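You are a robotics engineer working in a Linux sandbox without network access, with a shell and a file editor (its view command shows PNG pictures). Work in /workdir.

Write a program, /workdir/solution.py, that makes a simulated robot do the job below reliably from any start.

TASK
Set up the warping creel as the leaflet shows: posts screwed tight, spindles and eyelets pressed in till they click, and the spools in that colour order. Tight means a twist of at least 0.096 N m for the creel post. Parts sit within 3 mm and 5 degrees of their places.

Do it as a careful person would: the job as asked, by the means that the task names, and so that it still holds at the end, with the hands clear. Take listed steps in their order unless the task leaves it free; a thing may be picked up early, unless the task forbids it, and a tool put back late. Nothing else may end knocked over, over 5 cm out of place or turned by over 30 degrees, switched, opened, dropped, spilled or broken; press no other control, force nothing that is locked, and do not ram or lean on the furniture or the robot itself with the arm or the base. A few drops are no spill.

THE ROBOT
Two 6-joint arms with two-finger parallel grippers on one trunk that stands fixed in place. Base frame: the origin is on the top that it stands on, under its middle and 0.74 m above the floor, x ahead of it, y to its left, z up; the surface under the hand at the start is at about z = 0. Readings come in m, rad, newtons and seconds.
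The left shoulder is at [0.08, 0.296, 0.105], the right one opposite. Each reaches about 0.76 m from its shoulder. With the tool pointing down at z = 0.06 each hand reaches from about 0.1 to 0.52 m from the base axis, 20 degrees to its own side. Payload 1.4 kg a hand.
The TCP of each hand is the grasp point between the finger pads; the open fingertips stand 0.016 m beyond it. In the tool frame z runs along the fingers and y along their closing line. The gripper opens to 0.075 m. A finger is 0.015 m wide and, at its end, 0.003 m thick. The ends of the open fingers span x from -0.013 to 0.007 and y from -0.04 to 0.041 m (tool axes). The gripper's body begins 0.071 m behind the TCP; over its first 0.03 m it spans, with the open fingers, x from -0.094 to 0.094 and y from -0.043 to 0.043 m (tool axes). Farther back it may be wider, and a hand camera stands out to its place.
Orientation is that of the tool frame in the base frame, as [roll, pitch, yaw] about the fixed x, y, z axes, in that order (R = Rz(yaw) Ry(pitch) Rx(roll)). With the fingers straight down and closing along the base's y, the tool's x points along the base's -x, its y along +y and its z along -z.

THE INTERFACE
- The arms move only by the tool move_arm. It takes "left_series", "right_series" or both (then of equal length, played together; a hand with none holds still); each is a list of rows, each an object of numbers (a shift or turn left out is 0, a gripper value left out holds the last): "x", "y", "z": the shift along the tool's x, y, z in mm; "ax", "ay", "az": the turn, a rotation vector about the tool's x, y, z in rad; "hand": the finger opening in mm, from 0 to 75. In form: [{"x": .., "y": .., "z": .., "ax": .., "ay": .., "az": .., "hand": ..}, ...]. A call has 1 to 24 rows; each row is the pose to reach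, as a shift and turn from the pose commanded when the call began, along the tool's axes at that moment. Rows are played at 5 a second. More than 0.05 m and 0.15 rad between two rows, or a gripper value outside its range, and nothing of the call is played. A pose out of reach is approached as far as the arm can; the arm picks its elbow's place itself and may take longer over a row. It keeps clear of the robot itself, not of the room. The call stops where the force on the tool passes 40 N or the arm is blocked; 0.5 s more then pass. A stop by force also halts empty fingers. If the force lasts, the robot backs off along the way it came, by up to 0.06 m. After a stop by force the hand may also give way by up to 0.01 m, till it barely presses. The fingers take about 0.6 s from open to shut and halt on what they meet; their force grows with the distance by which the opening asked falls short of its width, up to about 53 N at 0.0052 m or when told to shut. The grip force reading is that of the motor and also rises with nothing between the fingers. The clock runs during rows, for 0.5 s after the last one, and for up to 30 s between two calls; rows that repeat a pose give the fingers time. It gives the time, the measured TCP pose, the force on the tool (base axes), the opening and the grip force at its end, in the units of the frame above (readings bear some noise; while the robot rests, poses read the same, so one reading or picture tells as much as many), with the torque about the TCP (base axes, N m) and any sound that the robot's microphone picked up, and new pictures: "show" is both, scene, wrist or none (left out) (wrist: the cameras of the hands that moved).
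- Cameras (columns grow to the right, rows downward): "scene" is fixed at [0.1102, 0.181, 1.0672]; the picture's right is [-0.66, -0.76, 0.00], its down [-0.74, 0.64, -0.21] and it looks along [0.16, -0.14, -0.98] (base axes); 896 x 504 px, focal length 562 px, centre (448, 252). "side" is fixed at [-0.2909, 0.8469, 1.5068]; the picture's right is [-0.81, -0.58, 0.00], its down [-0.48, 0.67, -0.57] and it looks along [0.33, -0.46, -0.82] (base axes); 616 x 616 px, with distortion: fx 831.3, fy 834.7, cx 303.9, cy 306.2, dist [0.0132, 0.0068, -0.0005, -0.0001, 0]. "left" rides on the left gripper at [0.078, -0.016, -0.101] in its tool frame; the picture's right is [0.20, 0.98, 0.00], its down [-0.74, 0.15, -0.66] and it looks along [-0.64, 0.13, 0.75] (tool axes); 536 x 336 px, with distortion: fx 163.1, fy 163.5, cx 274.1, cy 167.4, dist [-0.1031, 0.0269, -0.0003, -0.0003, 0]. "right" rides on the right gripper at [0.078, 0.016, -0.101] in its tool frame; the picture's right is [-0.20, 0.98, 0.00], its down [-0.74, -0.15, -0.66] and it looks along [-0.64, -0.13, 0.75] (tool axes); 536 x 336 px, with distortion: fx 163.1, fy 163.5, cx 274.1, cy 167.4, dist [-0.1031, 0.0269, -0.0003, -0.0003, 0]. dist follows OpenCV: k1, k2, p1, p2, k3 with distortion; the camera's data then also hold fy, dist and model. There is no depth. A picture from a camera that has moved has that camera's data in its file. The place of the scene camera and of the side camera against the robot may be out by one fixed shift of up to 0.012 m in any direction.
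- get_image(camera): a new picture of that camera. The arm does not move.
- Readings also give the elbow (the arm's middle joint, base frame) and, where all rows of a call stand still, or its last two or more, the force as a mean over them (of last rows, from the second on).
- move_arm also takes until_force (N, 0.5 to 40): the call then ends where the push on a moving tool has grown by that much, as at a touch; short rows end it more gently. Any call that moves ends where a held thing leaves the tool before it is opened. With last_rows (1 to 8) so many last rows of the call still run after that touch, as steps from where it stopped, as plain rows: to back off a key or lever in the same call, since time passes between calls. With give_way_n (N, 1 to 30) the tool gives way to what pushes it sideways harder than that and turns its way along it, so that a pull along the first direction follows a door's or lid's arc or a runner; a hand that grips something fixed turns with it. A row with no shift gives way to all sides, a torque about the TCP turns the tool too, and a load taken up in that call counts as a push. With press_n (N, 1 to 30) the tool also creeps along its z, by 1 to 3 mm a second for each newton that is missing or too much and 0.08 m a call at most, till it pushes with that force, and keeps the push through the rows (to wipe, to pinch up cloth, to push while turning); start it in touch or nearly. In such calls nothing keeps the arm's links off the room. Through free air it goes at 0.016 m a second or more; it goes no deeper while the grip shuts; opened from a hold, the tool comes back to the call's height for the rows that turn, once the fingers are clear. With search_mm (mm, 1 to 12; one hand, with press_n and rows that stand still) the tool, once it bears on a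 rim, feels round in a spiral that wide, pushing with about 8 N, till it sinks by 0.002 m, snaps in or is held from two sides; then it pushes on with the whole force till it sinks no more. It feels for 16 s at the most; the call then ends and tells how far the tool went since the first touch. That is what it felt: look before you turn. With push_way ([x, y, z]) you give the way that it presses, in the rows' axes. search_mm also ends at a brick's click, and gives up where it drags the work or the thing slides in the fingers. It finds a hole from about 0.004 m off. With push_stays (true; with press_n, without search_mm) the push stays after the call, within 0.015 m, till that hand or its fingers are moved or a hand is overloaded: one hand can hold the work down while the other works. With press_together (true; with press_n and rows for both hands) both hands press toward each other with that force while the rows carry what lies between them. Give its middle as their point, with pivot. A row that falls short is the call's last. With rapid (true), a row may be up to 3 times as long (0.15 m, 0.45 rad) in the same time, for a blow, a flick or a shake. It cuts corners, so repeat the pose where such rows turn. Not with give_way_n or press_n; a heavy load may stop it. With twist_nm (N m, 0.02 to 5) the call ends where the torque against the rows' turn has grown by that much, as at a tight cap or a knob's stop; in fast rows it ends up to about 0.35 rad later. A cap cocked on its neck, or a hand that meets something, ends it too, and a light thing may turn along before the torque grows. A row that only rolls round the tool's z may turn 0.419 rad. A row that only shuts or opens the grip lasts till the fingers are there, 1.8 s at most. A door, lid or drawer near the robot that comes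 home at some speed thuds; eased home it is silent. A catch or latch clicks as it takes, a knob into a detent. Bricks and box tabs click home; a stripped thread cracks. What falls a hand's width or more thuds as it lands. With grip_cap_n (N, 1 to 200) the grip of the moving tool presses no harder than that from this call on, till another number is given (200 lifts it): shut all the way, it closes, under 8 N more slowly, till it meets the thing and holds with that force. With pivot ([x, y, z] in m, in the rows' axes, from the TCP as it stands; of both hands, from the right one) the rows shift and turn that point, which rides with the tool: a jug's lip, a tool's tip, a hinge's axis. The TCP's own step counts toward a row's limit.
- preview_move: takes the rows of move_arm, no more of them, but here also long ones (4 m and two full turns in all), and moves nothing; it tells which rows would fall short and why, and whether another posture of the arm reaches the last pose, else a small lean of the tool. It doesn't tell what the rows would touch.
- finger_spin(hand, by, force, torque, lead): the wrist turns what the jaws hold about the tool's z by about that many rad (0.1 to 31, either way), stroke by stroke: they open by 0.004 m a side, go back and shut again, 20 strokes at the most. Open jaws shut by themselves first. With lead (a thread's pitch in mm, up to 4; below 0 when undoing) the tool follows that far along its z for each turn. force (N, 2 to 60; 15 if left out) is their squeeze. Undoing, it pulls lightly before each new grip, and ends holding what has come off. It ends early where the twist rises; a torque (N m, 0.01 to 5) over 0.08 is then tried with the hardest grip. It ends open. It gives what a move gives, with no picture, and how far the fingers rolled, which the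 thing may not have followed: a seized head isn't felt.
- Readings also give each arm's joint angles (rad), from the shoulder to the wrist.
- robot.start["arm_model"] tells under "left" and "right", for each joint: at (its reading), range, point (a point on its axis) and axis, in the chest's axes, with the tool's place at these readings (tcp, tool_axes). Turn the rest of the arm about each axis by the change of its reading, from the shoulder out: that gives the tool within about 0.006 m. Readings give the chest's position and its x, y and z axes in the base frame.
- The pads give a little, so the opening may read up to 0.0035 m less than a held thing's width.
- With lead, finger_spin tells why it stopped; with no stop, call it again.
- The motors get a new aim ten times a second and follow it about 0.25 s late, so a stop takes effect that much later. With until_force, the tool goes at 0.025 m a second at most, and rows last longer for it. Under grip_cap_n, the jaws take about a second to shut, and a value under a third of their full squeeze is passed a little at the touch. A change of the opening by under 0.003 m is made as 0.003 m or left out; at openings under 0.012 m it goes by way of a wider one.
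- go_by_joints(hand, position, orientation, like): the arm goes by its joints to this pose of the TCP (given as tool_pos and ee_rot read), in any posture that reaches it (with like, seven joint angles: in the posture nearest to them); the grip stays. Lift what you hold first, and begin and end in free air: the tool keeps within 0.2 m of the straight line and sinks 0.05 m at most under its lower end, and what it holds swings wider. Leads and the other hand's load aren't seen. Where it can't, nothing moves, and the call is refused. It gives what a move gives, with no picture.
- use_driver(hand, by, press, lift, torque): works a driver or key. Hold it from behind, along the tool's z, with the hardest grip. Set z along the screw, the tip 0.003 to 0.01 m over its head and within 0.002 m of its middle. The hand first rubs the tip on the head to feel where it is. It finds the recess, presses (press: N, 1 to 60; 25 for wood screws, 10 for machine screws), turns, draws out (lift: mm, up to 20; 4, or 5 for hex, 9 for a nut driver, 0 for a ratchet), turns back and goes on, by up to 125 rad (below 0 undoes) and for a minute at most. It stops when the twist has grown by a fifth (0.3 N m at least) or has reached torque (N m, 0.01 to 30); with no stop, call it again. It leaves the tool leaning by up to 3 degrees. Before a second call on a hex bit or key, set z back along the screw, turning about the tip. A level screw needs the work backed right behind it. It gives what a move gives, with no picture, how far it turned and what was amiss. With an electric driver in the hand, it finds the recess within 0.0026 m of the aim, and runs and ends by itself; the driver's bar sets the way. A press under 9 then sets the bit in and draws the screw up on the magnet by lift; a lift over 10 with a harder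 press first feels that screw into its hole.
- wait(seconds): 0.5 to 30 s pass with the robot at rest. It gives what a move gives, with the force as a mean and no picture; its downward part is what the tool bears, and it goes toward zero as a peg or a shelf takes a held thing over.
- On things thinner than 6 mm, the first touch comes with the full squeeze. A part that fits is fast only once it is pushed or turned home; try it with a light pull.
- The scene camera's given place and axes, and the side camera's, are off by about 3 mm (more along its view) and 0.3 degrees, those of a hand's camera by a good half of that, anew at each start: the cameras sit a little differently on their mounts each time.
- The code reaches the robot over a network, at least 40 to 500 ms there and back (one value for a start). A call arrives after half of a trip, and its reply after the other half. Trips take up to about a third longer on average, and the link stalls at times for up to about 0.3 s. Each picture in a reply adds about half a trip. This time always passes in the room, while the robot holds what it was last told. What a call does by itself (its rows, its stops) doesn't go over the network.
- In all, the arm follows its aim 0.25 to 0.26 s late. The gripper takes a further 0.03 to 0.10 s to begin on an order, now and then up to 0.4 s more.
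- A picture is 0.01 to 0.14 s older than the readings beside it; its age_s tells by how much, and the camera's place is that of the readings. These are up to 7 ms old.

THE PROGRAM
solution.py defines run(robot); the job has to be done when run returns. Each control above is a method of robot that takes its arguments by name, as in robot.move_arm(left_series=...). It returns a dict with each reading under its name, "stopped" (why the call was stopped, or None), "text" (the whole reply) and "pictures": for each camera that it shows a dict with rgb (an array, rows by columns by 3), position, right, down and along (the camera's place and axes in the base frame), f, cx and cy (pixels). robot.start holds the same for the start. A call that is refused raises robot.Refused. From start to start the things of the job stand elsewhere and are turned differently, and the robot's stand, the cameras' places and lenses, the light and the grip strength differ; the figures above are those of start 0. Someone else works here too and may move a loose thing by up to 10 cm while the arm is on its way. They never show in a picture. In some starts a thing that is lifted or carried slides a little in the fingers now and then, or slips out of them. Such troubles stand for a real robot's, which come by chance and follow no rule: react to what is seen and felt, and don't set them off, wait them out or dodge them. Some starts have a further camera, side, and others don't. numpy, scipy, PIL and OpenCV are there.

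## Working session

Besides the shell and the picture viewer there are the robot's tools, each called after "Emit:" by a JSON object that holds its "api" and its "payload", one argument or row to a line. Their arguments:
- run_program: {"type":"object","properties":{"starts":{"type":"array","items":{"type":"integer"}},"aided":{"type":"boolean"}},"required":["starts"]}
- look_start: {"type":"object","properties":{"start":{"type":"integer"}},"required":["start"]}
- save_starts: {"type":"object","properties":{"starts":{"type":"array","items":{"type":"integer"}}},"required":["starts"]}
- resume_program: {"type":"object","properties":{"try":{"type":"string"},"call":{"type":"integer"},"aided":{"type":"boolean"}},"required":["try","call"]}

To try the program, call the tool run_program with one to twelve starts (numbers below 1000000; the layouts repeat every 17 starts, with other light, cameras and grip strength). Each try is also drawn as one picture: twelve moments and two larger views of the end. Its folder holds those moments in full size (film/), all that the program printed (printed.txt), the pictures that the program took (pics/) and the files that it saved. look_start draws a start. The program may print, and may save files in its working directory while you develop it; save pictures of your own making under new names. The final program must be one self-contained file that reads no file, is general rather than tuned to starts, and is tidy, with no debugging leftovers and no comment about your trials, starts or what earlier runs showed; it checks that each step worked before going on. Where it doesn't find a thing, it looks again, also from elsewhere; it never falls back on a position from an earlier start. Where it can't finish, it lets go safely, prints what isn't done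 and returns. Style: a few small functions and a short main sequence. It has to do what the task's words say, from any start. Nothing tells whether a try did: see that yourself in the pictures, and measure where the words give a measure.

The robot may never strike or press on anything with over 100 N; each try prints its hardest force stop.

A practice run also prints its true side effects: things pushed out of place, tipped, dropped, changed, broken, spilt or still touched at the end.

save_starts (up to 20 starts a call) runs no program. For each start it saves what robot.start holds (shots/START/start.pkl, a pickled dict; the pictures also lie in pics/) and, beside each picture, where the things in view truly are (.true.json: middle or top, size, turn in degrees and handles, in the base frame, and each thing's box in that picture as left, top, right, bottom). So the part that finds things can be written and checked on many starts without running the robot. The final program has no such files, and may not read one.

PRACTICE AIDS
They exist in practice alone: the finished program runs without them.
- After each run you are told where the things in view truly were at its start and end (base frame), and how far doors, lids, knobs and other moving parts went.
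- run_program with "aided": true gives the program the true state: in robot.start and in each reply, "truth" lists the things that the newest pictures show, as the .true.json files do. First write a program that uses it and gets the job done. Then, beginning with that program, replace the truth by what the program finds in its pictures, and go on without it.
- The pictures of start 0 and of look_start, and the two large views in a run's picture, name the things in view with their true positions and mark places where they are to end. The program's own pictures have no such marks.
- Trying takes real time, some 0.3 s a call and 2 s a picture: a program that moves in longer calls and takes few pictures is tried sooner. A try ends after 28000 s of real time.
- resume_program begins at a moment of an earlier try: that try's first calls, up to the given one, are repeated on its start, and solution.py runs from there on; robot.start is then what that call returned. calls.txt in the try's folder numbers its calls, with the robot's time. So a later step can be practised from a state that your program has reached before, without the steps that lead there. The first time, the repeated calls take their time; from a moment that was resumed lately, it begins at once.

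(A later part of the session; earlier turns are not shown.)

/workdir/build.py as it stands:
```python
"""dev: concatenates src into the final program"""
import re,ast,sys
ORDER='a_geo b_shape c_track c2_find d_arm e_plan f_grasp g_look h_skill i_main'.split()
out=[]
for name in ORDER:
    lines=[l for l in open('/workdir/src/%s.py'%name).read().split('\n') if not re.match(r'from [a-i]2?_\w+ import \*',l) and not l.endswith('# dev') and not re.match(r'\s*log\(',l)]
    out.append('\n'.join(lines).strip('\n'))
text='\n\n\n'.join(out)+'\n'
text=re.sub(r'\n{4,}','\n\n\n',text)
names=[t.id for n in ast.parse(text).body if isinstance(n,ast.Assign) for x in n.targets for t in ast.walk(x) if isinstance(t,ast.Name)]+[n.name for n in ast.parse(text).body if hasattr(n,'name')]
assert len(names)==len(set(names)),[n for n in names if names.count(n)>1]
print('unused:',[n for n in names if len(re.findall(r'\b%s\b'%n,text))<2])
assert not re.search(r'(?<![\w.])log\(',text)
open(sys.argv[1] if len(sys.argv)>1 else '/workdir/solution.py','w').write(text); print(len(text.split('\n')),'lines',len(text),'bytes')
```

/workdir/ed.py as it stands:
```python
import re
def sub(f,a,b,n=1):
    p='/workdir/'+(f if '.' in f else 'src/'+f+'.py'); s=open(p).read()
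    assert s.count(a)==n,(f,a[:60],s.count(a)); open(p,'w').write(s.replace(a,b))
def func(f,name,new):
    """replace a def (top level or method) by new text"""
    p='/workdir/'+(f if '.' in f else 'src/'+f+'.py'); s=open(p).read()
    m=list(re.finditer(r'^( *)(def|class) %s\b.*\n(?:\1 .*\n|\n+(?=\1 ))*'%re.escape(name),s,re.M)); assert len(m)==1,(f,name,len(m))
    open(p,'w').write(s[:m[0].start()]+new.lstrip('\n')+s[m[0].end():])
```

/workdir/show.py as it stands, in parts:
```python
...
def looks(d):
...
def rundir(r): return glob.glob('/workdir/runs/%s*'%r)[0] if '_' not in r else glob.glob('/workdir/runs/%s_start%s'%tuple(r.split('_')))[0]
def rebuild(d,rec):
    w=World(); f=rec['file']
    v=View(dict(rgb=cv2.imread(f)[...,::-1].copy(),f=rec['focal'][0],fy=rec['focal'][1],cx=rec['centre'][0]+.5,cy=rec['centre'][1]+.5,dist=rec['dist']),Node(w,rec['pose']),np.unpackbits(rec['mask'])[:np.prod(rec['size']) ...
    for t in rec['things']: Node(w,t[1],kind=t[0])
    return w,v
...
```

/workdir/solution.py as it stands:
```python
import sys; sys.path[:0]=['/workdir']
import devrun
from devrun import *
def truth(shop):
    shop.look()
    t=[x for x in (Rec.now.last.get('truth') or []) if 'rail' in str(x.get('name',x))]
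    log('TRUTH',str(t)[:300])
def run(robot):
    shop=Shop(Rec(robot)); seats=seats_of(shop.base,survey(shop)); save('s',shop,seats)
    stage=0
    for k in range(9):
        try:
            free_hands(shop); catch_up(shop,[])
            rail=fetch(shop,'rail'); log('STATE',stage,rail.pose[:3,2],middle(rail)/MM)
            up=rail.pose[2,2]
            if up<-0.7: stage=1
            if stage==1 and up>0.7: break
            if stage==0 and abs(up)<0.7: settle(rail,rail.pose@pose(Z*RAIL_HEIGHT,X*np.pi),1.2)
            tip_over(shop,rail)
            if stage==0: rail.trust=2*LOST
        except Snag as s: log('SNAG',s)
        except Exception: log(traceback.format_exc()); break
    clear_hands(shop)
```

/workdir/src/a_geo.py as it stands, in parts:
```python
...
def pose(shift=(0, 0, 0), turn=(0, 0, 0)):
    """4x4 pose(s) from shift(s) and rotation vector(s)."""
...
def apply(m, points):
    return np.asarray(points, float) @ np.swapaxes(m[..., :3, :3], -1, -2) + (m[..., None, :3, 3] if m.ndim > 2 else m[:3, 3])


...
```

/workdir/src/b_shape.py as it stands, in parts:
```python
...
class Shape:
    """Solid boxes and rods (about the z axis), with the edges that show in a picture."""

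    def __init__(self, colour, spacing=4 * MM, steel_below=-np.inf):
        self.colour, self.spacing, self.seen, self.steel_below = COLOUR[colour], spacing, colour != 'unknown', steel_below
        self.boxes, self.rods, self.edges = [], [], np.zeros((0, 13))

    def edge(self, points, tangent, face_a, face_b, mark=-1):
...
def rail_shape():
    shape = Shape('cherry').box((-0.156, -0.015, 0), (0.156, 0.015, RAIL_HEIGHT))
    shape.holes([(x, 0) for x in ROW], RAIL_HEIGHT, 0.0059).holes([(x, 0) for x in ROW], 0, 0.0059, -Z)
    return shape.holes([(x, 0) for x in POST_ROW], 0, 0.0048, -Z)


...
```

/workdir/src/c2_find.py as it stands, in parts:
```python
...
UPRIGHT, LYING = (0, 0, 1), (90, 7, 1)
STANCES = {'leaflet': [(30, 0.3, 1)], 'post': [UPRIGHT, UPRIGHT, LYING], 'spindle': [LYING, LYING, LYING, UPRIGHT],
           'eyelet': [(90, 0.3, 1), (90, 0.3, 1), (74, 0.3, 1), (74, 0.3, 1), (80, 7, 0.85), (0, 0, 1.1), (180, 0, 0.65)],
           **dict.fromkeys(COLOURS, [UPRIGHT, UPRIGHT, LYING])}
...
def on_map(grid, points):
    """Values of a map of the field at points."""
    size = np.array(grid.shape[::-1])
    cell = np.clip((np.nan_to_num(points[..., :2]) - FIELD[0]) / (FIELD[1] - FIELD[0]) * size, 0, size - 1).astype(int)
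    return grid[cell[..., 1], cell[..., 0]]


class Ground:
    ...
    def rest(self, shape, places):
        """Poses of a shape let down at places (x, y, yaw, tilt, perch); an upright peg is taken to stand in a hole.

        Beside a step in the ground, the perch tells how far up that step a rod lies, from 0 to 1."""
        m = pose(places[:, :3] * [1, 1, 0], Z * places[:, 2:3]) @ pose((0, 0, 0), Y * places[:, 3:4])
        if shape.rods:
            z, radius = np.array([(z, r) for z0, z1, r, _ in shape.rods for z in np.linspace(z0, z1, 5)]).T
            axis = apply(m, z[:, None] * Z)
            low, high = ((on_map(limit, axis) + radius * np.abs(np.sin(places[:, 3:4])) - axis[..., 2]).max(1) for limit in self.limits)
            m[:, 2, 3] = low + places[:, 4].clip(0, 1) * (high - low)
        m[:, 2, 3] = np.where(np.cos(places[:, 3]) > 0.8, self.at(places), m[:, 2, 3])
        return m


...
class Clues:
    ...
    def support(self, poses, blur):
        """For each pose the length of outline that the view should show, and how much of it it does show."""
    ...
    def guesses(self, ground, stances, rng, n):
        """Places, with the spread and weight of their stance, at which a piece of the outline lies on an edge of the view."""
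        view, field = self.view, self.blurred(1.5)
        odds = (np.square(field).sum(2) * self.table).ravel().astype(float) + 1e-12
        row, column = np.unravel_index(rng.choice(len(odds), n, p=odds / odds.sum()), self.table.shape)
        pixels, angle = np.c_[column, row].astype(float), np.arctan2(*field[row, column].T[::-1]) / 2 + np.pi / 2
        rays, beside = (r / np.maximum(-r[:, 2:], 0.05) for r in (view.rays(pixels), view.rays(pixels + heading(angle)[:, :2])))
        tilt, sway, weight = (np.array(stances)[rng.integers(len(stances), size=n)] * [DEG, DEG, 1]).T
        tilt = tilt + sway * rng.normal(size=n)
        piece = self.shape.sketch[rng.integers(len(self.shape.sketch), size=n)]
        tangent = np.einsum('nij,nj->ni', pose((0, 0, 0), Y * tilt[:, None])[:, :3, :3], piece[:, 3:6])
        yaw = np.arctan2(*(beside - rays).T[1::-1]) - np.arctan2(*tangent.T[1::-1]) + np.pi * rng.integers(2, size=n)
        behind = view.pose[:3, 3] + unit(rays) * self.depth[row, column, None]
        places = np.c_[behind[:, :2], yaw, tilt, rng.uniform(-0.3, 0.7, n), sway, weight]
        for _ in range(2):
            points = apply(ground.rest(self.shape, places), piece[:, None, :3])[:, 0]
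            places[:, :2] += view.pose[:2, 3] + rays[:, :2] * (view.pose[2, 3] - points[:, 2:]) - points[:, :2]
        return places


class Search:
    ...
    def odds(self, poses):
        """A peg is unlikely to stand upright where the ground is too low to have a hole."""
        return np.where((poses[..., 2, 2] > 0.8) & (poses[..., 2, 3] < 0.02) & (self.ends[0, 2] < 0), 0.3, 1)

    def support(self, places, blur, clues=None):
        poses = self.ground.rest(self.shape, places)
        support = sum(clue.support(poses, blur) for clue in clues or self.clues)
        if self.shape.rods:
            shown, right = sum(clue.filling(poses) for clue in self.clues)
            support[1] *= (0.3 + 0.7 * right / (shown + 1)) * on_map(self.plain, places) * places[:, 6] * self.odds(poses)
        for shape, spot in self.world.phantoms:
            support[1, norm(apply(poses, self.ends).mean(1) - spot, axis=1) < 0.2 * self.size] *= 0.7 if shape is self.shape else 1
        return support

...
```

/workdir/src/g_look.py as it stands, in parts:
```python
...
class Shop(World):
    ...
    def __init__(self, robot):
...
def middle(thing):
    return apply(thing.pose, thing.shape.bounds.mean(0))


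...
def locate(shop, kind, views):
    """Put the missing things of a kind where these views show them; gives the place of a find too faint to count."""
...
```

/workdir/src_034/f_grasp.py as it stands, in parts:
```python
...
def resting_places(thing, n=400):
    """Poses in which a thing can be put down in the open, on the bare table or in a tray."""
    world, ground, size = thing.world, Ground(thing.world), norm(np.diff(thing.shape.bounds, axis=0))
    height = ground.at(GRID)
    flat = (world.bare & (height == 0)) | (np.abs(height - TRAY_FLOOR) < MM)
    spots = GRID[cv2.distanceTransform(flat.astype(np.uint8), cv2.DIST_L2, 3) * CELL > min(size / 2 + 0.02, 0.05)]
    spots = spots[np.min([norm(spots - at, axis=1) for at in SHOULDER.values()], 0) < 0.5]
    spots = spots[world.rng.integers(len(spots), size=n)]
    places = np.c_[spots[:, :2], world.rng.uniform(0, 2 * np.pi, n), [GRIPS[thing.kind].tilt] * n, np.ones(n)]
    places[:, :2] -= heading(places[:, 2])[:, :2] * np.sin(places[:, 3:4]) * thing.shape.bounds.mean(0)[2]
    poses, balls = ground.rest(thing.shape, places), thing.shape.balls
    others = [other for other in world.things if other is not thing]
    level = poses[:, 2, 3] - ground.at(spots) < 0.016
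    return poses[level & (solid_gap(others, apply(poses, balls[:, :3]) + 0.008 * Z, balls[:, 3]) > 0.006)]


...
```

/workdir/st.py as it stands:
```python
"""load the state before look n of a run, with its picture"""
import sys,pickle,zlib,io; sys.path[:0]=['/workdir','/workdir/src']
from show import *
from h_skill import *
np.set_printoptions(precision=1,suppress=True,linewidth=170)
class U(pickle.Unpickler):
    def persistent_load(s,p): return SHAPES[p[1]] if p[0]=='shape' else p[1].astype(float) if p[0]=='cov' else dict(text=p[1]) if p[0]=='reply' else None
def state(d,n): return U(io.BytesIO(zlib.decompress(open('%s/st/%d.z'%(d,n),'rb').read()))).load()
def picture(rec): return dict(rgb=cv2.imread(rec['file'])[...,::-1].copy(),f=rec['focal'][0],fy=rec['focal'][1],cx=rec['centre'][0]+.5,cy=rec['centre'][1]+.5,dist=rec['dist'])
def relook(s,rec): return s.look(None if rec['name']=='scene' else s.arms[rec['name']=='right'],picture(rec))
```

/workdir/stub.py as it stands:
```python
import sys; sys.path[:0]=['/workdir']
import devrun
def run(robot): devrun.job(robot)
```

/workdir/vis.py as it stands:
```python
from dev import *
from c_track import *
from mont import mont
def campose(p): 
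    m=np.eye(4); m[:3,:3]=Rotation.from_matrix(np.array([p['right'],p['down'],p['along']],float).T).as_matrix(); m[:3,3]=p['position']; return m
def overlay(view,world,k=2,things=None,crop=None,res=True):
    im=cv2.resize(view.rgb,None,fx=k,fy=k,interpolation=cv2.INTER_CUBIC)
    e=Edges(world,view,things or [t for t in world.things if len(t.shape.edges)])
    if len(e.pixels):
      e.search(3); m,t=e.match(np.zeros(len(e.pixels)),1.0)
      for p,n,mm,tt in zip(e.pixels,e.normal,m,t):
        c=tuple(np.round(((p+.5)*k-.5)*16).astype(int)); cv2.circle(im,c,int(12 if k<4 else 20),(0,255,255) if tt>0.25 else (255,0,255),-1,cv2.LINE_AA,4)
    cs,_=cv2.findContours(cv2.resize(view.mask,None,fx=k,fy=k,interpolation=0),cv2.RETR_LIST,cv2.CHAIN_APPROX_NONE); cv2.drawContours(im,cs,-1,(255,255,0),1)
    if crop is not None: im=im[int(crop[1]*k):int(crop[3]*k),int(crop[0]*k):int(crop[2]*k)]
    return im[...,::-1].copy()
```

```bash
cd /workdir; for s in 73 74 76 77; do echo == $s; sed -n '/CHECKPOINT/,$p' runs/035_start$s/log.txt | cut -c1-150; done
```

```text
== 73
  21   58 CHECKPOINT s cpu 46
  26  103    roll 1 -4.897690112525943 104.57924525989745
  26  103    flip [13.6  0.3] -3.7660060100065893
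  26  103 STATE 0 [ 0. -0.  1.] [364.8 673.2  18. ]
  31  120    reached [ 0.3 -0.   1.4] [-0.3  0.2  1.6]
  32  122    gripped 29.4 [-0.3  0.2 -0.8  0.   0.2  0.1]
  34  124    tip 218 [-1.  -1.  -0.9] [22.2 -2.8  9.3]
  37  134    poised [-0.1  0.9  1.2  0.2  0.   0.2] [-0.2 -1.   2. ]
  39  138    lost rail -8
  41  142    locate rail [ 81.5 767.9   0. ] [0. 0. 1.] 12 0.48
  45  152    locate rail [ 86.5 809.5   0. ] [0. 0. 1.] 28 0.39
  49  161    roll 1 91.66471938845483 -35.7255334049207
  49  161    flip [-17.9  -0.3] 5.0518713982887276
  49  161 STATE 0 [-1.   0.1 -0. ] [ 90.3 810.3  14.9]
  53  176    reached [-1.4 -0.6 -4.9] [0.8 9.1 1.9]
  56  180    reached [ 1.4 -1.3 -1. ] [-0.3  9.9  1.4]
  57  182    gripped 19.5 [-1.5  1.5 -0.5 -0.  -0.8 -0.1]
  59  184    tip 134 [2.1 2.1 2.4] [35.4 10.4 34.9]
  62  192    poised [-0.8  0.3  0.8 -0.7  0.3  0. ] [-1.9  5.9  3.2]
  64  196    lost rail -8
  66  200    locate rail [ 91.3 711.6   0. ] [0. 0. 1.] 31 0.95
  70  209    roll 1 9.337829690652754 210.33889104834492
  70  209    flip [39.4 20.7] 8.82657910435995
  70  209 STATE 0 [ 0. -0. -1.] [ 91.1 711.8  10. ]
  74  221    reached [-0.7  0.7  2.5] [-0.2 -0.2  1.4]
  75  223    gripped 29.4 [ 0.1 -1.2  1.9  0.3  0.1  0.3]
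  77  225    tip 223 [2.  2.1 2.1] [24.7 -0.3 13.8]
  80  233    poised [-0.1  1.4 -0.4 -0.4  0.1  0.1] [-0.3 -0.2  1.5]
  86  244    roll 0 -6.983480025290078 116.4406287144057
  86  244    flip [0.2 0.2] 0.14367542259562924
  88  250    flip [3.3 0.2] -0.8291532124682077
  90  253    flip [-4.8 -3. ] -1.5663323709507495
  92  257    flip [ 2.1 -3.1] -3.7572757274564537
  92  257 STATE 1 [-1.   0.2 -0. ] [ -5.8 724.8  14.9]
  96  266    reached [ 0.1 -0.3  2.3] [-0.5  0.1  2. ]
  97  269    gripped 19.0 [ 0.1 -0.1  2.2  0.3  0.1  0.2]
  99  271    tip 127 [2.4 2.4 2.4] [37.2 12.2 36.6]
 101  276    unfitted look left
 102  279    poised [ 1.7 -0.5 -1.5 -0.5 -0.1 -0.3] [-0.1 -0.9  1.5]
 108  291    roll 1 10.945462547973285 164.32712171552464
 108  291    flip [32.9  0.1] -9.79703205134051
 108  291 STATE 1 [-0.  0.  1.] [-20.  722.8  10. ]
== 74
  18   44 CHECKPOINT s cpu 47
  22   81    roll 1 -6.67999066509865 99.7187561463075
  22   81    flip [14.4  0. ] -4.295764398992975
  22   81 STATE 0 [0. 0. 1.] [366. 730.  18.]
  26   90    reached [0.4 1.6 3. ] [0.  0.  1.8]
  27   92    gripped 29.3 [-0.9  1.3  1.6 -0.5 -0.2 -0. ]
  29   94    tip 152 [-0.3  0.6  1.1] [24.  -1.  12.6]
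  33  107    poised [-1.1 -0.3 -1.2 -0.2  0.1 -0.2] [-0.3 -1.   2. ]
  35  111    lost rail -8
  37  115    locate rail [ 302.1 -502.1    0. ] [0. 0. 1.] 15 0.51
  39  121    unfitted look right
  41  124    unfitted look right
  41  124    locate rail [  2.7 741.7   0. ] [0. 0. 1.] 12 0.55
  47  142    unfitted look left
  47  142    locate rail [  4.2 742.3   0. ] [0. 0. 1.] 34 0.37
  49  147    unfitted look left
  51  150    unfitted look left
  53  152    unfitted look left
  55  155    unfitted look left
  57  158    unfitted look left
  59  162    roll 1 24.463942586643057 10.06116986428312
  59  162    flip [0.2 0.2] 0.09425898323272364
  61  166    flip [-6.9 -0.2] 1.875582995455272
  63  169    flip [-0.3  0. ] 0.13058148632132713
  65  173    unfitted look left
  65  173    flip [-0.3  0. ] 0.13058148632132713
  67  176 STATE 0 [ 0.9 -0.5  0. ] [  7.9 740.2  14.2]
  71  184    reached [0.1 0.8 0.9] [-1.5  5.3  0.9]
  72  186    gripped 19.2 [ 0.5 -0.1  1.   0.2  0.2 -0.1]
  74  188    tip 100 [2.4 2.4 2.5] [37.6 12.6 37.9]
  76  192    unfitted look left
  77  195    poised [-0.4 -1.3 -2.4 -0.4  0.1 -0. ] [-2.1 -5.4  2.3]
  79  199    lost rail -8
  81  203    locate rail [ 19.1 767.8   0. ] [0. 0. 1.] 31 0.92
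  85  212    roll 1 11.520597186325425 167.94473325589155
  85  212    flip [38.3 22. ] 10.51332288530104
  85  212 STATE 0 [ 0. -0. -1.] [ 18.3 767.8  10. ]
  89  224    reached [ 0.3 -0.5  1. ] [ 0.3 -0.1  2.1]
  90  226    gripped 29.3 [ 0.2 -0.2  0.8  0.2  0.3  0.2]
  92  228    tip 210 [0.4 0.4 0.4] [23.2 -1.8 11.7]
  95  237    poised [-0.5 -1.6 -1.   0.5 -0.2  0.1] [0.9 1.2 2.9]
 101  250    roll 0 -44.16973819306053 93.87320358876295
 101  250    flip [0.4 0.3] 0.19359579287114173
 103  258    flip [-6.1 -1.7] 0.12311643675079154
 105  261    flip [ 2.8 -1.7] -2.506430462811869
 105  261 STATE 1 [-1.  -0.2 -0. ] [ -0.9 753.4  15.3]
 109  268    reached [0.6 1.1 1.4] [-0.4  2.6  1.6]
 110  270    gripped 19.5 [ 0.6  0.5 -1.2 -0.   0.1 -0.1]
 112  272    tip 149 [2.5 2.5 2.5] [35.1 10.1 34.5]
 115  280    poised [-1.4  0.2 -0.8 -0.2 -0.  -0.3] [ 0.8 -1.1  2. ]
 121  292    roll 1 23.550210505264467 158.4459918706866
 121  292    flip [23.5  0.1] -6.996659084341616
 121  292 STATE 1 [-0.  0.  1.] [-36.4 767.6  10. ]
== 76
  20   45 CHECKPOINT s cpu 44
  24   81    roll 1 10.713759126045588 176.7763498026258
  24   81    flip [31.4  0.2] -9.226360574197258
  24   81 STATE 0 [ 0. -0.  1.] [362.8 427.3  18. ]
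  28   94    reached [-0.6 -1.5  0.9] [-1.2  0.5  1.8]
  29   96    gripped 29.3 [-0.3  1.2  0.9  0.1  0.1  0.1]
  31   98    tip 151 [-0.5 -0.5 -0.4] [22.5 -2.5  9.8]
  34  107    poised [-0.2  1.1 -0.3  0.5 -0.1 -0.1] [1.4 0.  2.5]
  38  114    lost rail -8
  40  117    locate rail [320.5 766.7   0. ] [0. 0. 1.] 9 0.62
  44  126    locate rail [295.7 905.6   0. ] [0. 0. 1.] 11 0.32
  48  134    unfitted look left
  48  134    locate rail [-32.4 741.7   0. ] [0. 0. 1.] 5 0.61
  51  145    unfitted look left
  53  148    unfitted look left
  53  148    locate rail [124.7 690.2   0. ] [0. 0. 1.] 8 0.33
  55  152    unfitted look left
  57  155    locate rail [ 299.9 -650.     0. ] [0. 0. 1.] 13 0.28
  63  174    locate rail [325.7 767.    0. ] [0. 0. 1.] 10 0.35
  68  187    locate rail [ 57.2 618.4   0. ] [0. 0. 1.] 37 0.32
  72  196    roll 1 62.42506385010464 12.660664890527045
  72  196    flip [-0.2 -0.1] -0.04137155320265436
  74  202    flip [-6.8 -4.8] -2.7282260170523274
  74  202 STATE 0 [ 1.  -0.2  0. ] [ 62.3 617.1  14.6]
  78  211    reached [-0.3 -1.   0. ] [-0.1  0.7  0.6]
  79  213    gripped 19.4 [-1.1 -0.2 -0.1  0.2 -0.1  0.2]
  81  215    tip 166 [2.6 2.6 2.6] [37.  12.  37.3]
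  83  219    unfitted look left
  84  221    poised [-0.3 -0.9 -1.2 -0.5  0.2  0.1] [1.4 1.  2. ]
  86  225    lost rail -8
  88  228    locate rail [321.1 766.7   0. ] [0. 0. 1.] 8 0.61
  92  236    locate rail [187.6 766.4   0. ] [0. 0. 1.] 11 0.36
  96  243    locate rail [ 122.4 -649.8    0. ] [0. 0. 1.] 5 0.40
 101  256    locate rail [126.2 919.1   0. ] [0. 0. 1.] 3 0.56
 104  269    unfitted look left
 107  277    unfitted look left
 107  277    locate rail [-21.3 664.    0. ] [0. 0. 1.] 33 0.79
 111  288    roll 1 -40.98456630960236 106.53413890458813
 111  288    flip [24.3 14.1] 6.820147944475969
 111  288 STATE 0 [ 0. -0. -1.] [-19.5 666.1  10. ]
 115  301    reached [-1.2 -1.3  1.5] [ 0.2 -3.9  1.6]
 116  302    gripped 29.3 [-0.7 -1.2  1.2  0.2  0.2  0.1]
 118  304    tip 184 [1.2 1.2 1.5] [24.3 -0.7 13.4]
 121  313    poised [ 0.5 -0.9  0.1  0.   0.1  0.1] [0.1 0.3 1.7]
 127  324    roll 0 -38.77948615477176 64.10126174109755
 127  324    flip [0.5 0.3] 0.1734849921121878
 129  330    flip [-6.1 -0.1] 1.7688060729500732
 131  333    flip [0.  0.2] 0.22521376515276756
 134  341    flip [-6.4 -2.1] -0.16097017858222684
 136  345    unfitted look left
 136  345 STATE 1 [-1.   0.1  0. ] [ -7.7 641.4  15.7]
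 140  353    reached [0.1 0.5 0.7] [-0.1  0.1  1.1]
 141  355    gripped 19.4 [ 0.3  0.   0.2  0.   0.  -0.3]
 143  357    tip 155 [2.4 2.4 2.5] [37.2 12.2 37.5]
 145  361    unfitted look left
 146  364    poised [-0.8  0.3 -0.5  0.1  0.2 -0.3] [ 0.9 -0.3  2. ]
 152  375    roll 1 0.9581461710246515 144.78703960454482
 152  375    flip [27.5  0.1] -8.180998346961445
 152  375 STATE 1 [0. 0. 1.] [ -4.7 590.5  10. ]
== 77
  18   52 CHECKPOINT s cpu 42
  23   95    roll 1 13.0172067436079 107.83721353620189
  23   95    flip [22.6  0.2] -6.630071340105206
  23   95 STATE 0 [-0. -0.  1.] [361.9 426.5  18. ]
  27  110    reached [-1.1  0.1  0.2] [-0.3  0.4  2. ]
  28  113    gripped 29.5 [-1.2 -0.1  0.1 -0.1 -0.3  0.2]
  30  115    tip 203 [-0.9 -0.9 -0.8] [22.  -3.   7.3]
  33  128    poised [ 0.7  1.2  0.3 -0.  -0.2  0.2] [-0.8  0.9  4. ]
  37  137    lost rail -8
  39  141    locate rail [161.  760.1   0. ] [0. 0. 1.] 9 0.30
  44  157    unfitted look left
  44  157    locate rail [179.6 567.3   0. ] [0. 0. 1.] 26 0.39
  46  163    unfitted look left
  48  167    roll 1 42.167995649593195 1.5090281439668978
  48  167    flip [-0.3 -0.2] -0.11281075950670072
  50  176    flip [-13.4  -0.3] 3.7601512487118125
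  50  176 STATE 0 [ 0.9 -0.5  0. ] [175.  569.9  15.8]
  54  186    reached [1.4 0.3 0.7] [ 0.8 -0.6  2.1]
  55  188    gripped 19.6 [ 0.7  0.8  0.2 -0.1  0.1 -0.2]
  57  190    tip 169 [2.6 2.6 2.6] [36.3 11.2 36.6]
  60  199    poised [-0.6  1.2 -0.8  0.8  0.1  0.1] [ 1.7 -0.8  3. ]
  62  204    lost rail -8
  64  207    locate rail [ 45.7 603.7   0. ] [0. 0. 1.] 22 0.94
  68  219    roll 1 2.4553102418926827 148.207709162916
  68  219    flip [40.4 23.9] 11.836937754141621
  68  219 STATE 0 [ 0. -0. -1.] [ 52.1 602.9  10. ]
  72  233    reached [0.1 0.5 0.9] [-0.4  1.3  2.2]
  73  235    gripped 29.4 [ 0.3 -0.6  0.7 -0.   0.1  0.1]
  75  237    tip 210 [0.9 0.9 0.9] [23.6 -1.4 12.8]
  78  248    poised [-1.1 -0.4  0.1  0.3 -0.   0.1] [-1.4 -4.   3. ]
  84  262    roll 0 -42.33795219947639 83.18704643246197
  84  262    flip [0.6 0.4] 0.24745108203289876
  87  274    flip [7.8 0.5] -1.8014798118470194
  89  278    flip [ 1.6 -3.7] -4.15567415404833
  89  278 STATE 1 [-1.   0.2 -0. ] [  4.7 625.6  16.4]
  93  291    reached [ 0.2  0.6 -0.3] [ 0.1 -0.6  1.9]
  94  293    gripped 19.3 [ 0.5  0.2 -0.3 -0.  -0.1 -0.1]
  96  295    tip 152 [2.5 2.5 2.5] [37.1 12.1 37.3]
  98  300    unfitted look left
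  99  303    poised [ 2.4 -1.4 -1.  -0.4 -0.4 -0.4] [1.7 0.4 4.3]
 105  316    roll 1 -8.627832669761453 136.5139337473222
 105  316    flip [34.9  0.1] -10.366104210747745
 105  316 STATE 1 [-0. -0.  1.] [-30.2 619.6  10. ]
```

```bash
cd /workdir; cat > /tmp/e.py <<'EOF'
from ed import *
sub('b_shape','''    def __init__(self, colour, spacing=4 * MM, steel_below=-np.inf):
        self.colour, self.spacing, self.seen, self.steel_below = COLOUR[colour], spacing, colour != 'unknown', steel_below
        self.boxes, self.rods, self.edges = [], [], np.zeros((0, 13))
''','''    def __init__(self, colour, spacing=4 * MM, steel_below=-np.inf, tips_about=Y):
        self.colour, self.spacing, self.seen, self.steel_below = COLOUR[colour], spacing, colour != 'unknown', steel_below
        self.tips_about, self.boxes, self.rods, self.edges = tips_about, [], [], np.zeros((0, 13))
''')
sub('b_shape',"shape = Shape('cherry').box((-0.156","shape = Shape('cherry', tips_about=X).box((-0.156")
sub('c2_find',"""@ pose((0, 0, 0), Y * places[:, 3:4])
""","""@ pose((0, 0, 0), shape.tips_about * places[:, 3:4])
        m[:, 2, 3] = 0 if shape.rods else self.at(places) - apply(m, shape.bounds)[..., 2].min(1)
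""")
sub('c2_find',"pose((0, 0, 0), Y * tilt[:, None])[:, :3, :3]","pose((0, 0, 0), self.shape.tips_about * tilt[:, None])[:, :3, :3]")
sub('c2_find',"STANCES = {'leaflet': [(30, 0.3, 1)], 'post': [UPRIGHT, UPRIGHT, LYING], 'spindle': [LYING, LYING, LYING, UPRIGHT],\n",
 "STANCES = {'leaflet': [(30, 0.3, 1)], 'rail': [UPRIGHT, UPRIGHT, UPRIGHT, (90, 0, 0.8)],\n           'post': [UPRIGHT, UPRIGHT, LYING], 'spindle': [LYING, LYING, LYING, UPRIGHT],\n")
sub('c2_find',"""        support = sum(clue.support(poses, blur) for clue in clues or self.clues)
""","""        support = sum(clue.support(poses, blur) for clue in clues or self.clues)
        support[1] *= places[:, 6]
""")
sub('c2_find'," * on_map(self.plain, places) * places[:, 6] * self.odds(poses)"," * on_map(self.plain, places) * self.odds(poses)")
sub('f_grasp',"""    spots = GRID[cv2.distanceTransform(flat.astype(np.uint8), cv2.DIST_L2, 3) * CELL > min(size / 2 + 0.02, 0.05)]
""","""    free = cv2.distanceTransform(np.pad(flat, 1).astype(np.uint8), cv2.DIST_L2, 3)[1:-1, 1:-1] * CELL
    spots = GRID[free > min(size / 2 + 0.02, 0.05)]
""")
EOF
python /tmp/e.py; cat bench_eye.py; cat b4.sh; cat b4.py; cat t21.py
```

```text
"""dev: insert eyelets with a model that is made wrong"""
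import sys; sys.path[:0]=['/workdir']
import devrun
from devrun import *
from devrun import log
class Stop(BaseException): pass
def truth(shop,arm,th):
    shop.robot.get_image(camera=arm.side); T=Rec.now.last['truth']
    r=[t for t in T if t['name']=='guide rail']; h=th.pose[:3,3]
    e=min((t for t in T if t['name']=='guide eyelet'),key=lambda t:norm(np.array(t['centre'])-h),default=None)
    s='eyelet %s rail %s'%(e and ('%.0f'%(e['centre'][2]*1e3-202),e['tilt']),r and (r[0]['centre'][2],r[0]['tilt']))
    if r and r[0]['centre'][2]>.196 or r and r[0]['centre'][2]<.19: log('RAIL OFF',s); raise Stop
    return s
def job(robot,ck,errors,budget=330,seed=0):
    shop,seats=load('/workdir/runs/'+ck); shop.robot.real=robot; Rec.now=shop.robot; shop.clutter=clutter_gap(shop,Ground(shop)); shop.rng=np.random.default_rng(seed)
    old=Hooking.enter; n00=Rec.now.n; errors=list(errors)
    def enter(self,k):
        arm,th=self.arm,self.part; A=th.local
        if Rec.now.n-n00>budget or not errors: raise Stop
        swung,dx,dy,dz=errors.pop(0); n0=Rec.now.n; h_skill.SLIDE=SLIDE*.05
        for sign in (1,-1,0):
            th.local=A; hand=arm.hand.pose; start=th.pose; pivot=frame(apply(start,0.006*Z),np.cross(hand[:3,1],start[:3,2]),start[:3,2])
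            th.place(pivot@pose(np.array([dx,dy,dz])*MM,Y*sign*swung*16*DEG)@inv(pivot)@start,spread(.3,.1,.3,.1,.3,.1),arm.hand,pivot)
            try: self.__init__(arm,self.seat); need(arm.move(pose(.01*Z)@self.tool()),'no way'); break
            except Snag as s: pass
        try: old(self,0); ok='ok'
        except Snag as s: ok=str(s)
        h_skill.SLIDE=SLIDE
        log('TRIAL',(sign*swung,dx,dy,dz),ok,Rec.now.n-n0,truth(shop,arm,th)); need(ok=='ok',ok)
    Hooking.enter=enter
    oldgo=h_skill.let_go
    def let_go(arm,*a):
        th=arm.held; oldgo(arm,*a); log('  LETGO',truth(shop,arm,th))
    h_skill.let_go=let_go
    try:
        for i,seat in enumerate(seats):
            if not seat.done: mount(shop,seat)
    except Stop: log('STOP')
    except Exception: log(traceback.format_exc())
#!/bin/bash
export OMP_NUM_THREADS=1; cd /workdir
python b4.py 0 2 & python b4.py 1 2; wait
python - <<'EOP'
import pickle,collections,numpy as np,os
R=sorted(sum((pickle.load(open('/tmp/scratch/b4_%d.pkl'%i,'rb')) for i in (0,1)),[]),key=lambda r:r[0])
for part in ([r for r in R if 'start65' in r[0]],[r for r in R if 'start65' not in r[0]]):
    print(dict(collections.Counter(r[1] for r in part)),'good share pct',np.percentile([float(r[2].split()[1]) for r in part if r[1]=='good'] or [0],[5,25,50]).round(2))
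print('tilt (true,err):',sorted(collections.Counter((r[5]//5*5,int(round(r[4]/8.))*8) for r in R if r[1] in('good','bad')).items()))
if os.environ.get('V'):
  for r in R:
    if r[1] in('false','miss','bad'): print(*r)
EOP
"""benchmark: locate eyelets in recorded pairs of close views; b4.py make | b4.py part nparts"""
from st import *
import os,re,a_geo,time
out=[]; a_geo.log.out=lambda *w: out.append(w)
def patch(s):
    s.__dict__.setdefault("phantoms",[]); s.phantoms.clear()
    for a in s.arms:
        if not hasattr(a,'plinth'): a.plinth=[n for n in s.nodes if n.kind=='foot'][a.side=='right']
    return s
if sys.argv[1]=='make':
    cases=[]
    for d in sorted(glob.glob('/workdir/runs/02[27]_start*')):
        L=looks(d); ns=sorted({int(l[:4]) for l in open(d+'/log.txt') if 'locate eyelet' in l}); mine=[]
        for n in ns:
            i=max(i for i,r in enumerate(L) if r['n']<=n); r1,r2=L[i-1],L[i]
            if 'scene' in (r1['name'],r2['name']) or not r2['truth'] or not(r1['fitted'] and r2['fitted']) or not os.path.exists('%s/st/%d.z'%(d,r2['n'])): continue
            Bs=[t for r in L[:i+1] for t in r['truth'] or [] if t['name']=='creel base']
            if not Bs: continue
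            b=[t[1] for t in r2['things'] if t[0]=='base'][0]; off=(b[:3,3]-Bs[-1]['centre'])*[1,1,0]
            U=[dict(p=np.array(t['centre'])+off,tilt=t['tilt']) for t in r2['truth'] if 'eyelet' in t['name'] and 'board' not in t['name'] and t['centre'][2]<.15]
            v1,v2=rebuild(d,r1)[1],rebuild(d,r2)[1]
            for u in U: u['near']=all(v.shows(v.project(u['p']),15) and norm(u['p']-v.pose[:3,3])<.25 for v in (v1,v2))
            if any(u['near'] for u in U): mine.append((d,r1,r2,U))
        k=20 if d.endswith('65') else 4
        cases+=mine[::max(1,len(mine)//k)][:k]
    pickle.dump(cases,open('/tmp/scratch/b4.pkl','wb')); print(len(cases))
else:
    res=[]; W=float(os.environ.get('W74',1)); STANCES['eyelet'][2]=STANCES['eyelet'][3]=(74,0.3,W); STANCES['eyelet'][4]=(80,7,float(os.environ.get('W80',.85)))
    for d,r1,r2,U in pickle.load(open('/tmp/scratch/b4.pkl','rb'))[int(sys.argv[1])::int(sys.argv[2])]:
        s=patch(state(d,r2['n'])); v1=rebuild(d,r1)[1]; v1.camera=None; v2=relook(s,r2)
        for t in s.loose(['eyelet']): t.known=False
        out.clear(); locate(s,'eyelet',[v1,v2]); O=[o for o in out if 'locate' in o[0]]; got=set(); name=d[-11:]+' %d'%r2['n']
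        for t,o in zip(s.loose(['eyelet']),O):
            j=min(range(len(U)),key=lambda j:norm(U[j]['p']-middle(t))); u=U[j]; e=(middle(t)-u['p'])/MM; et=np.arccos(np.clip(t.pose[2,2],-1,1))/DEG-u['tilt']
            if norm(e)>20 or j in got: res.append((name,'false',o[-1],(middle(t)/MM).round()))
            else:
                got.add(j); bad=norm(e[:2])>3 or abs(e[2])>2.5 or abs(et)>20
                res.append((name,('bad' if bad else 'good')+('' if u['near'] else '_far'),o[-1],e.round(),round(et),round(u['tilt'])))
        res+=[(name,'miss',O[-1][-1] if O else '',(u['p']/MM).round()) for j,u in enumerate(U) if u['near'] and j not in got]
    pickle.dump(res,open('/tmp/scratch/b4_%s.pkl'%sys.argv[1],'wb'))
from st import *
from mv import moves
np.set_printoptions(precision=1,suppress=True,linewidth=170)
for run,n in (('022_58',665),('034_79',613),('034_82',688)):
    d=rundir(run); print('==',run)
    for l in open(d+'/log.txt'):
        if l[:4].strip().isdigit() and n-9<=int(l[:4])<=n+9: print(l[:150].rstrip())
    for r in looks(d):
        if n-6<r['n']<n+16 and r['truth']:
            print(r['n'],[(t['name'][:9],*np.round(np.array(t['centre'])*1000).astype(int).tolist(),t.get('tilt'),t.get('turn',t.get('yaw'))) for t in r['truth'] if t['name'] in('guide rail',)], 'open %.1f'%(r['hands'][0][1]/MM))
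    for m in moves(run):
        if m['n']==n:
            T=forward(np.vstack([m['q0'],m['aims']]),m['side']); print((T[:,:3,3]/MM).round().astype(int).tolist()); print('stopped at',forward(m['q'],m['side'])[:3,3]/MM)
            print('tool y z-comp',T[:,2,1].round(2),'\n z',T[:,2,2].round(2))
```

```bash
cd /workdir; sed -i 's/s.__dict__.setdefault("phantoms",\[\]); /s.berth=.035; s.__dict__.setdefault("phantoms",[]); /' b4.py; ls /tmp/scratch/b4.pkl; time ./b4.sh; mv src src_new; cp -r src_034 src; ./b4.sh; rm -rf src; mv src_new src
```

```text
/tmp/scratch/b4.pkl
{'bad': 15, 'good': 14, 'good_far': 2, 'bad_far': 2, 'miss': 4, 'false': 1} good share pct [0.44 0.47 0.51]
{'good': 89, 'miss': 6, 'bad_far': 3, 'bad': 8, 'false': 4, 'good_far': 5} good share pct [0.43 0.53 0.6 ]
tilt (true,err): [((0, 0), 13), ((55, 32), 2), ((60, 8), 2), ((70, 0), 10), ((75, 0), 3), ((75, 8), 1), ((75, 16), 3), ((80, 8), 1), ((90, -88), 1), ((90, -16), 16), ((90, -8), 3), ((90, 0), 69), ((95, -8), 2)]
{'good': 12, 'bad': 17, 'false': 3, 'good_far': 2, 'bad_far': 2, 'miss': 4} good share pct [0.43 0.48 0.5 ]
{'good': 88, 'bad': 9, 'miss': 6, 'bad_far': 4, 'good_far': 5, 'false': 3} good share pct [0.44 0.54 0.6 ]
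tilt (true,err): [((0, 0), 13), ((55, 16), 1), ((55, 32), 1), ((60, 8), 2), ((70, 0), 10), ((75, 0), 5), ((75, 16), 2), ((80, 8), 1), ((90, -24), 1), ((90, -16), 11), ((90, -8), 6), ((90, 0), 70), ((90, 88), 1), ((95, -8), 2)]
real	3m2.121s
user	5m48.950s
sys	0m0.587s
```

```bash
cd /workdir; cat > t23.py <<'EOF'
from st import *
d=rundir('034_80'); L=looks(d)
R=[r for r in L if r['n']>=945]
print([(r['n'],r['name']) for r in R][:30])
for a,b in ((1,2),(2,3),(3,6),(5,9),(8,12),(12,17)):
    s=state(d,R[b]['n']); s.berth=.035
    v1=rebuild(d,R[a])[1]; v1.camera=None; v2=relook(s,R[b])
    e=[t for t in s.things if t.kind=='eyelet']; e=min(e,key=lambda t:abs(t.local[0,3]+.099)); print(R[a]['n'],R[b]['n'],middle(e)/MM,[(t['centre'],t['tilt']) for t in R[b]['truth'] if t['name']=='guide eyelet'])
    e.known=False; e.parent=None; locate(s,'eyelet',[v1,v2])
    if e.known: print('   ->',middle(e)/MM,e.pose[:3,2])
EOF
export OMP_NUM_THREADS=1; python t23.py; grep -n CHECKPOINT runs/034_start80/log.txt | tail -2
```

```text
[(947, 'left'), (949, 'right'), (954, 'left'), (956, 'left'), (967, 'left'), (969, 'left'), (971, 'left'), (982, 'left'), (984, 'left'), (986, 'left'), (997, 'left'), (999, 'left'), (1001, 'left'), (1012, 'left'), (1014, 'left'), (1016, 'left'), (1027, 'left'), (1029, 'left'), (1031, 'left'), (1042, 'left'), (1044, 'left'), (1046, 'left'), (1057, 'left'), (1059, 'left'), (1061, 'left'), (1072, 'left'), (1074, 'left'), (1076, 'left'), (1087, 'left'), (1089, 'left')]
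949 954 [289.8 245.3 206. ] [([0.289, 0.447, 0.202], 0), ([0.29, 0.248, 0.211], 78), ([0.29, 0.315, 0.202], 0), ([0.289, 0.381, 0.202], 0)]
   locate eyelet [ 501.4 -334.8    9.5] [-1.  -0.1  0. ] 3 0.28
954 956 [289.8 245.3 206.1] [([0.289, 0.447, 0.202], 0), ([0.29, 0.248, 0.211], 78), ([0.29, 0.315, 0.202], 0), ([0.289, 0.381, 0.202], 0)]
   locate eyelet [ 442.6 -334.6    9.6] [-0.3  0.9  0.3] 7 0.31
956 971 [289.8 245.4 206.1] [([0.289, 0.447, 0.202], 0), ([0.29, 0.251, 0.211], 79), ([0.29, 0.315, 0.202], 0), ([0.289, 0.381, 0.202], 0)]
   locate eyelet [ 500.3 -329.8   12.9] [-0.4  0.7  0.6] 5 0.33
969 986 [289.3 245.9 206.1] [([0.288, 0.449, 0.202], 0), ([0.284, 0.25, 0.21], 85), ([0.289, 0.317, 0.202], 0), ([0.289, 0.383, 0.202], 0)]
   locate eyelet [403.8 -43.7  17.6] [-0.5  0.8  0.3] 6 0.31
984 1001 [289.6 245.6 206.1] [([0.288, 0.448, 0.202], 0), ([0.283, 0.25, 0.21], 86), ([0.289, 0.316, 0.202], 0), ([0.289, 0.382, 0.202], 0)]
   locate eyelet [405.6 -46.4  17.7] [-0.6  0.8  0.3] 8 0.37
1001 1029 [289.2 245.8 206.1] [([0.288, 0.449, 0.202], 0), ([0.283, 0.25, 0.21], 86), ([0.289, 0.317, 0.202], 0), ([0.289, 0.383, 0.202], 0)]
   locate eyelet [404.1 -43.6  17.5] [-0.4  0.9  0. ] 6 0.28
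366: 846 2036 CHECKPOINT 13 cpu 280
579:1177 2598 CHECKPOINT x cpu 332
```

```bash
cd /workdir; export OMP_NUM_THREADS=1; python show.py 034_80 947-956 -z 290,248,211 -w 60 -k 3 | cut -c1-50
```

```text
947 left True spi:1/6 rai:41/82 pos:16/34 pos:16/3
949 right True bas:4/7 spi:18/32 rai:15/28 pos:2/5
954 left True bas:27/39 spi:23/34 spo:29/45 lab:20
956 left True bas:27/39 spi:20/30 spo:31/45 lab:22
```

View /workdir/v/m.png

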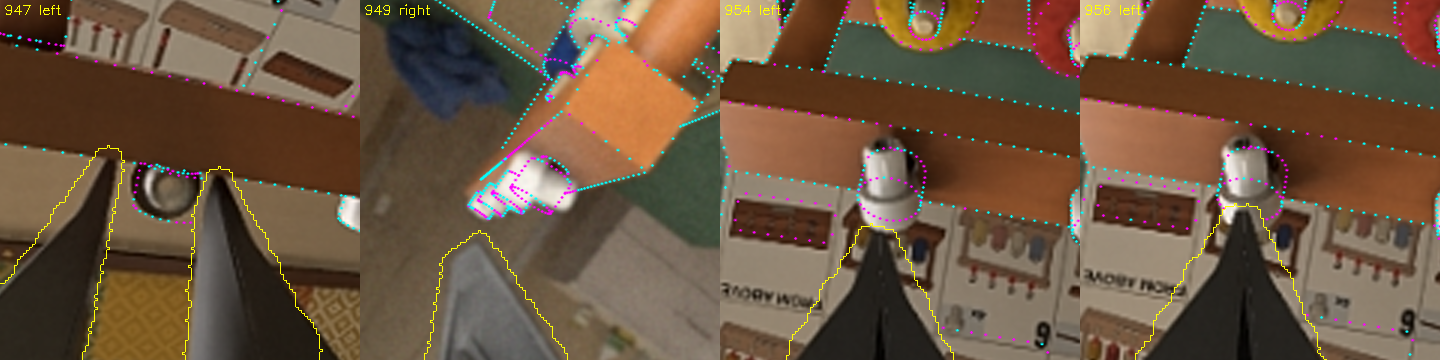

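```bash
cd /workdir; cp stub.py solution.py; export OMP_NUM_THREADS=1; python build.py /tmp/built.py; python -m pyflakes /tmp/built.py 2>/dev/null | head; cp -r src src_036
```

```text
unused: []
2332 lines 120546 bytes
```

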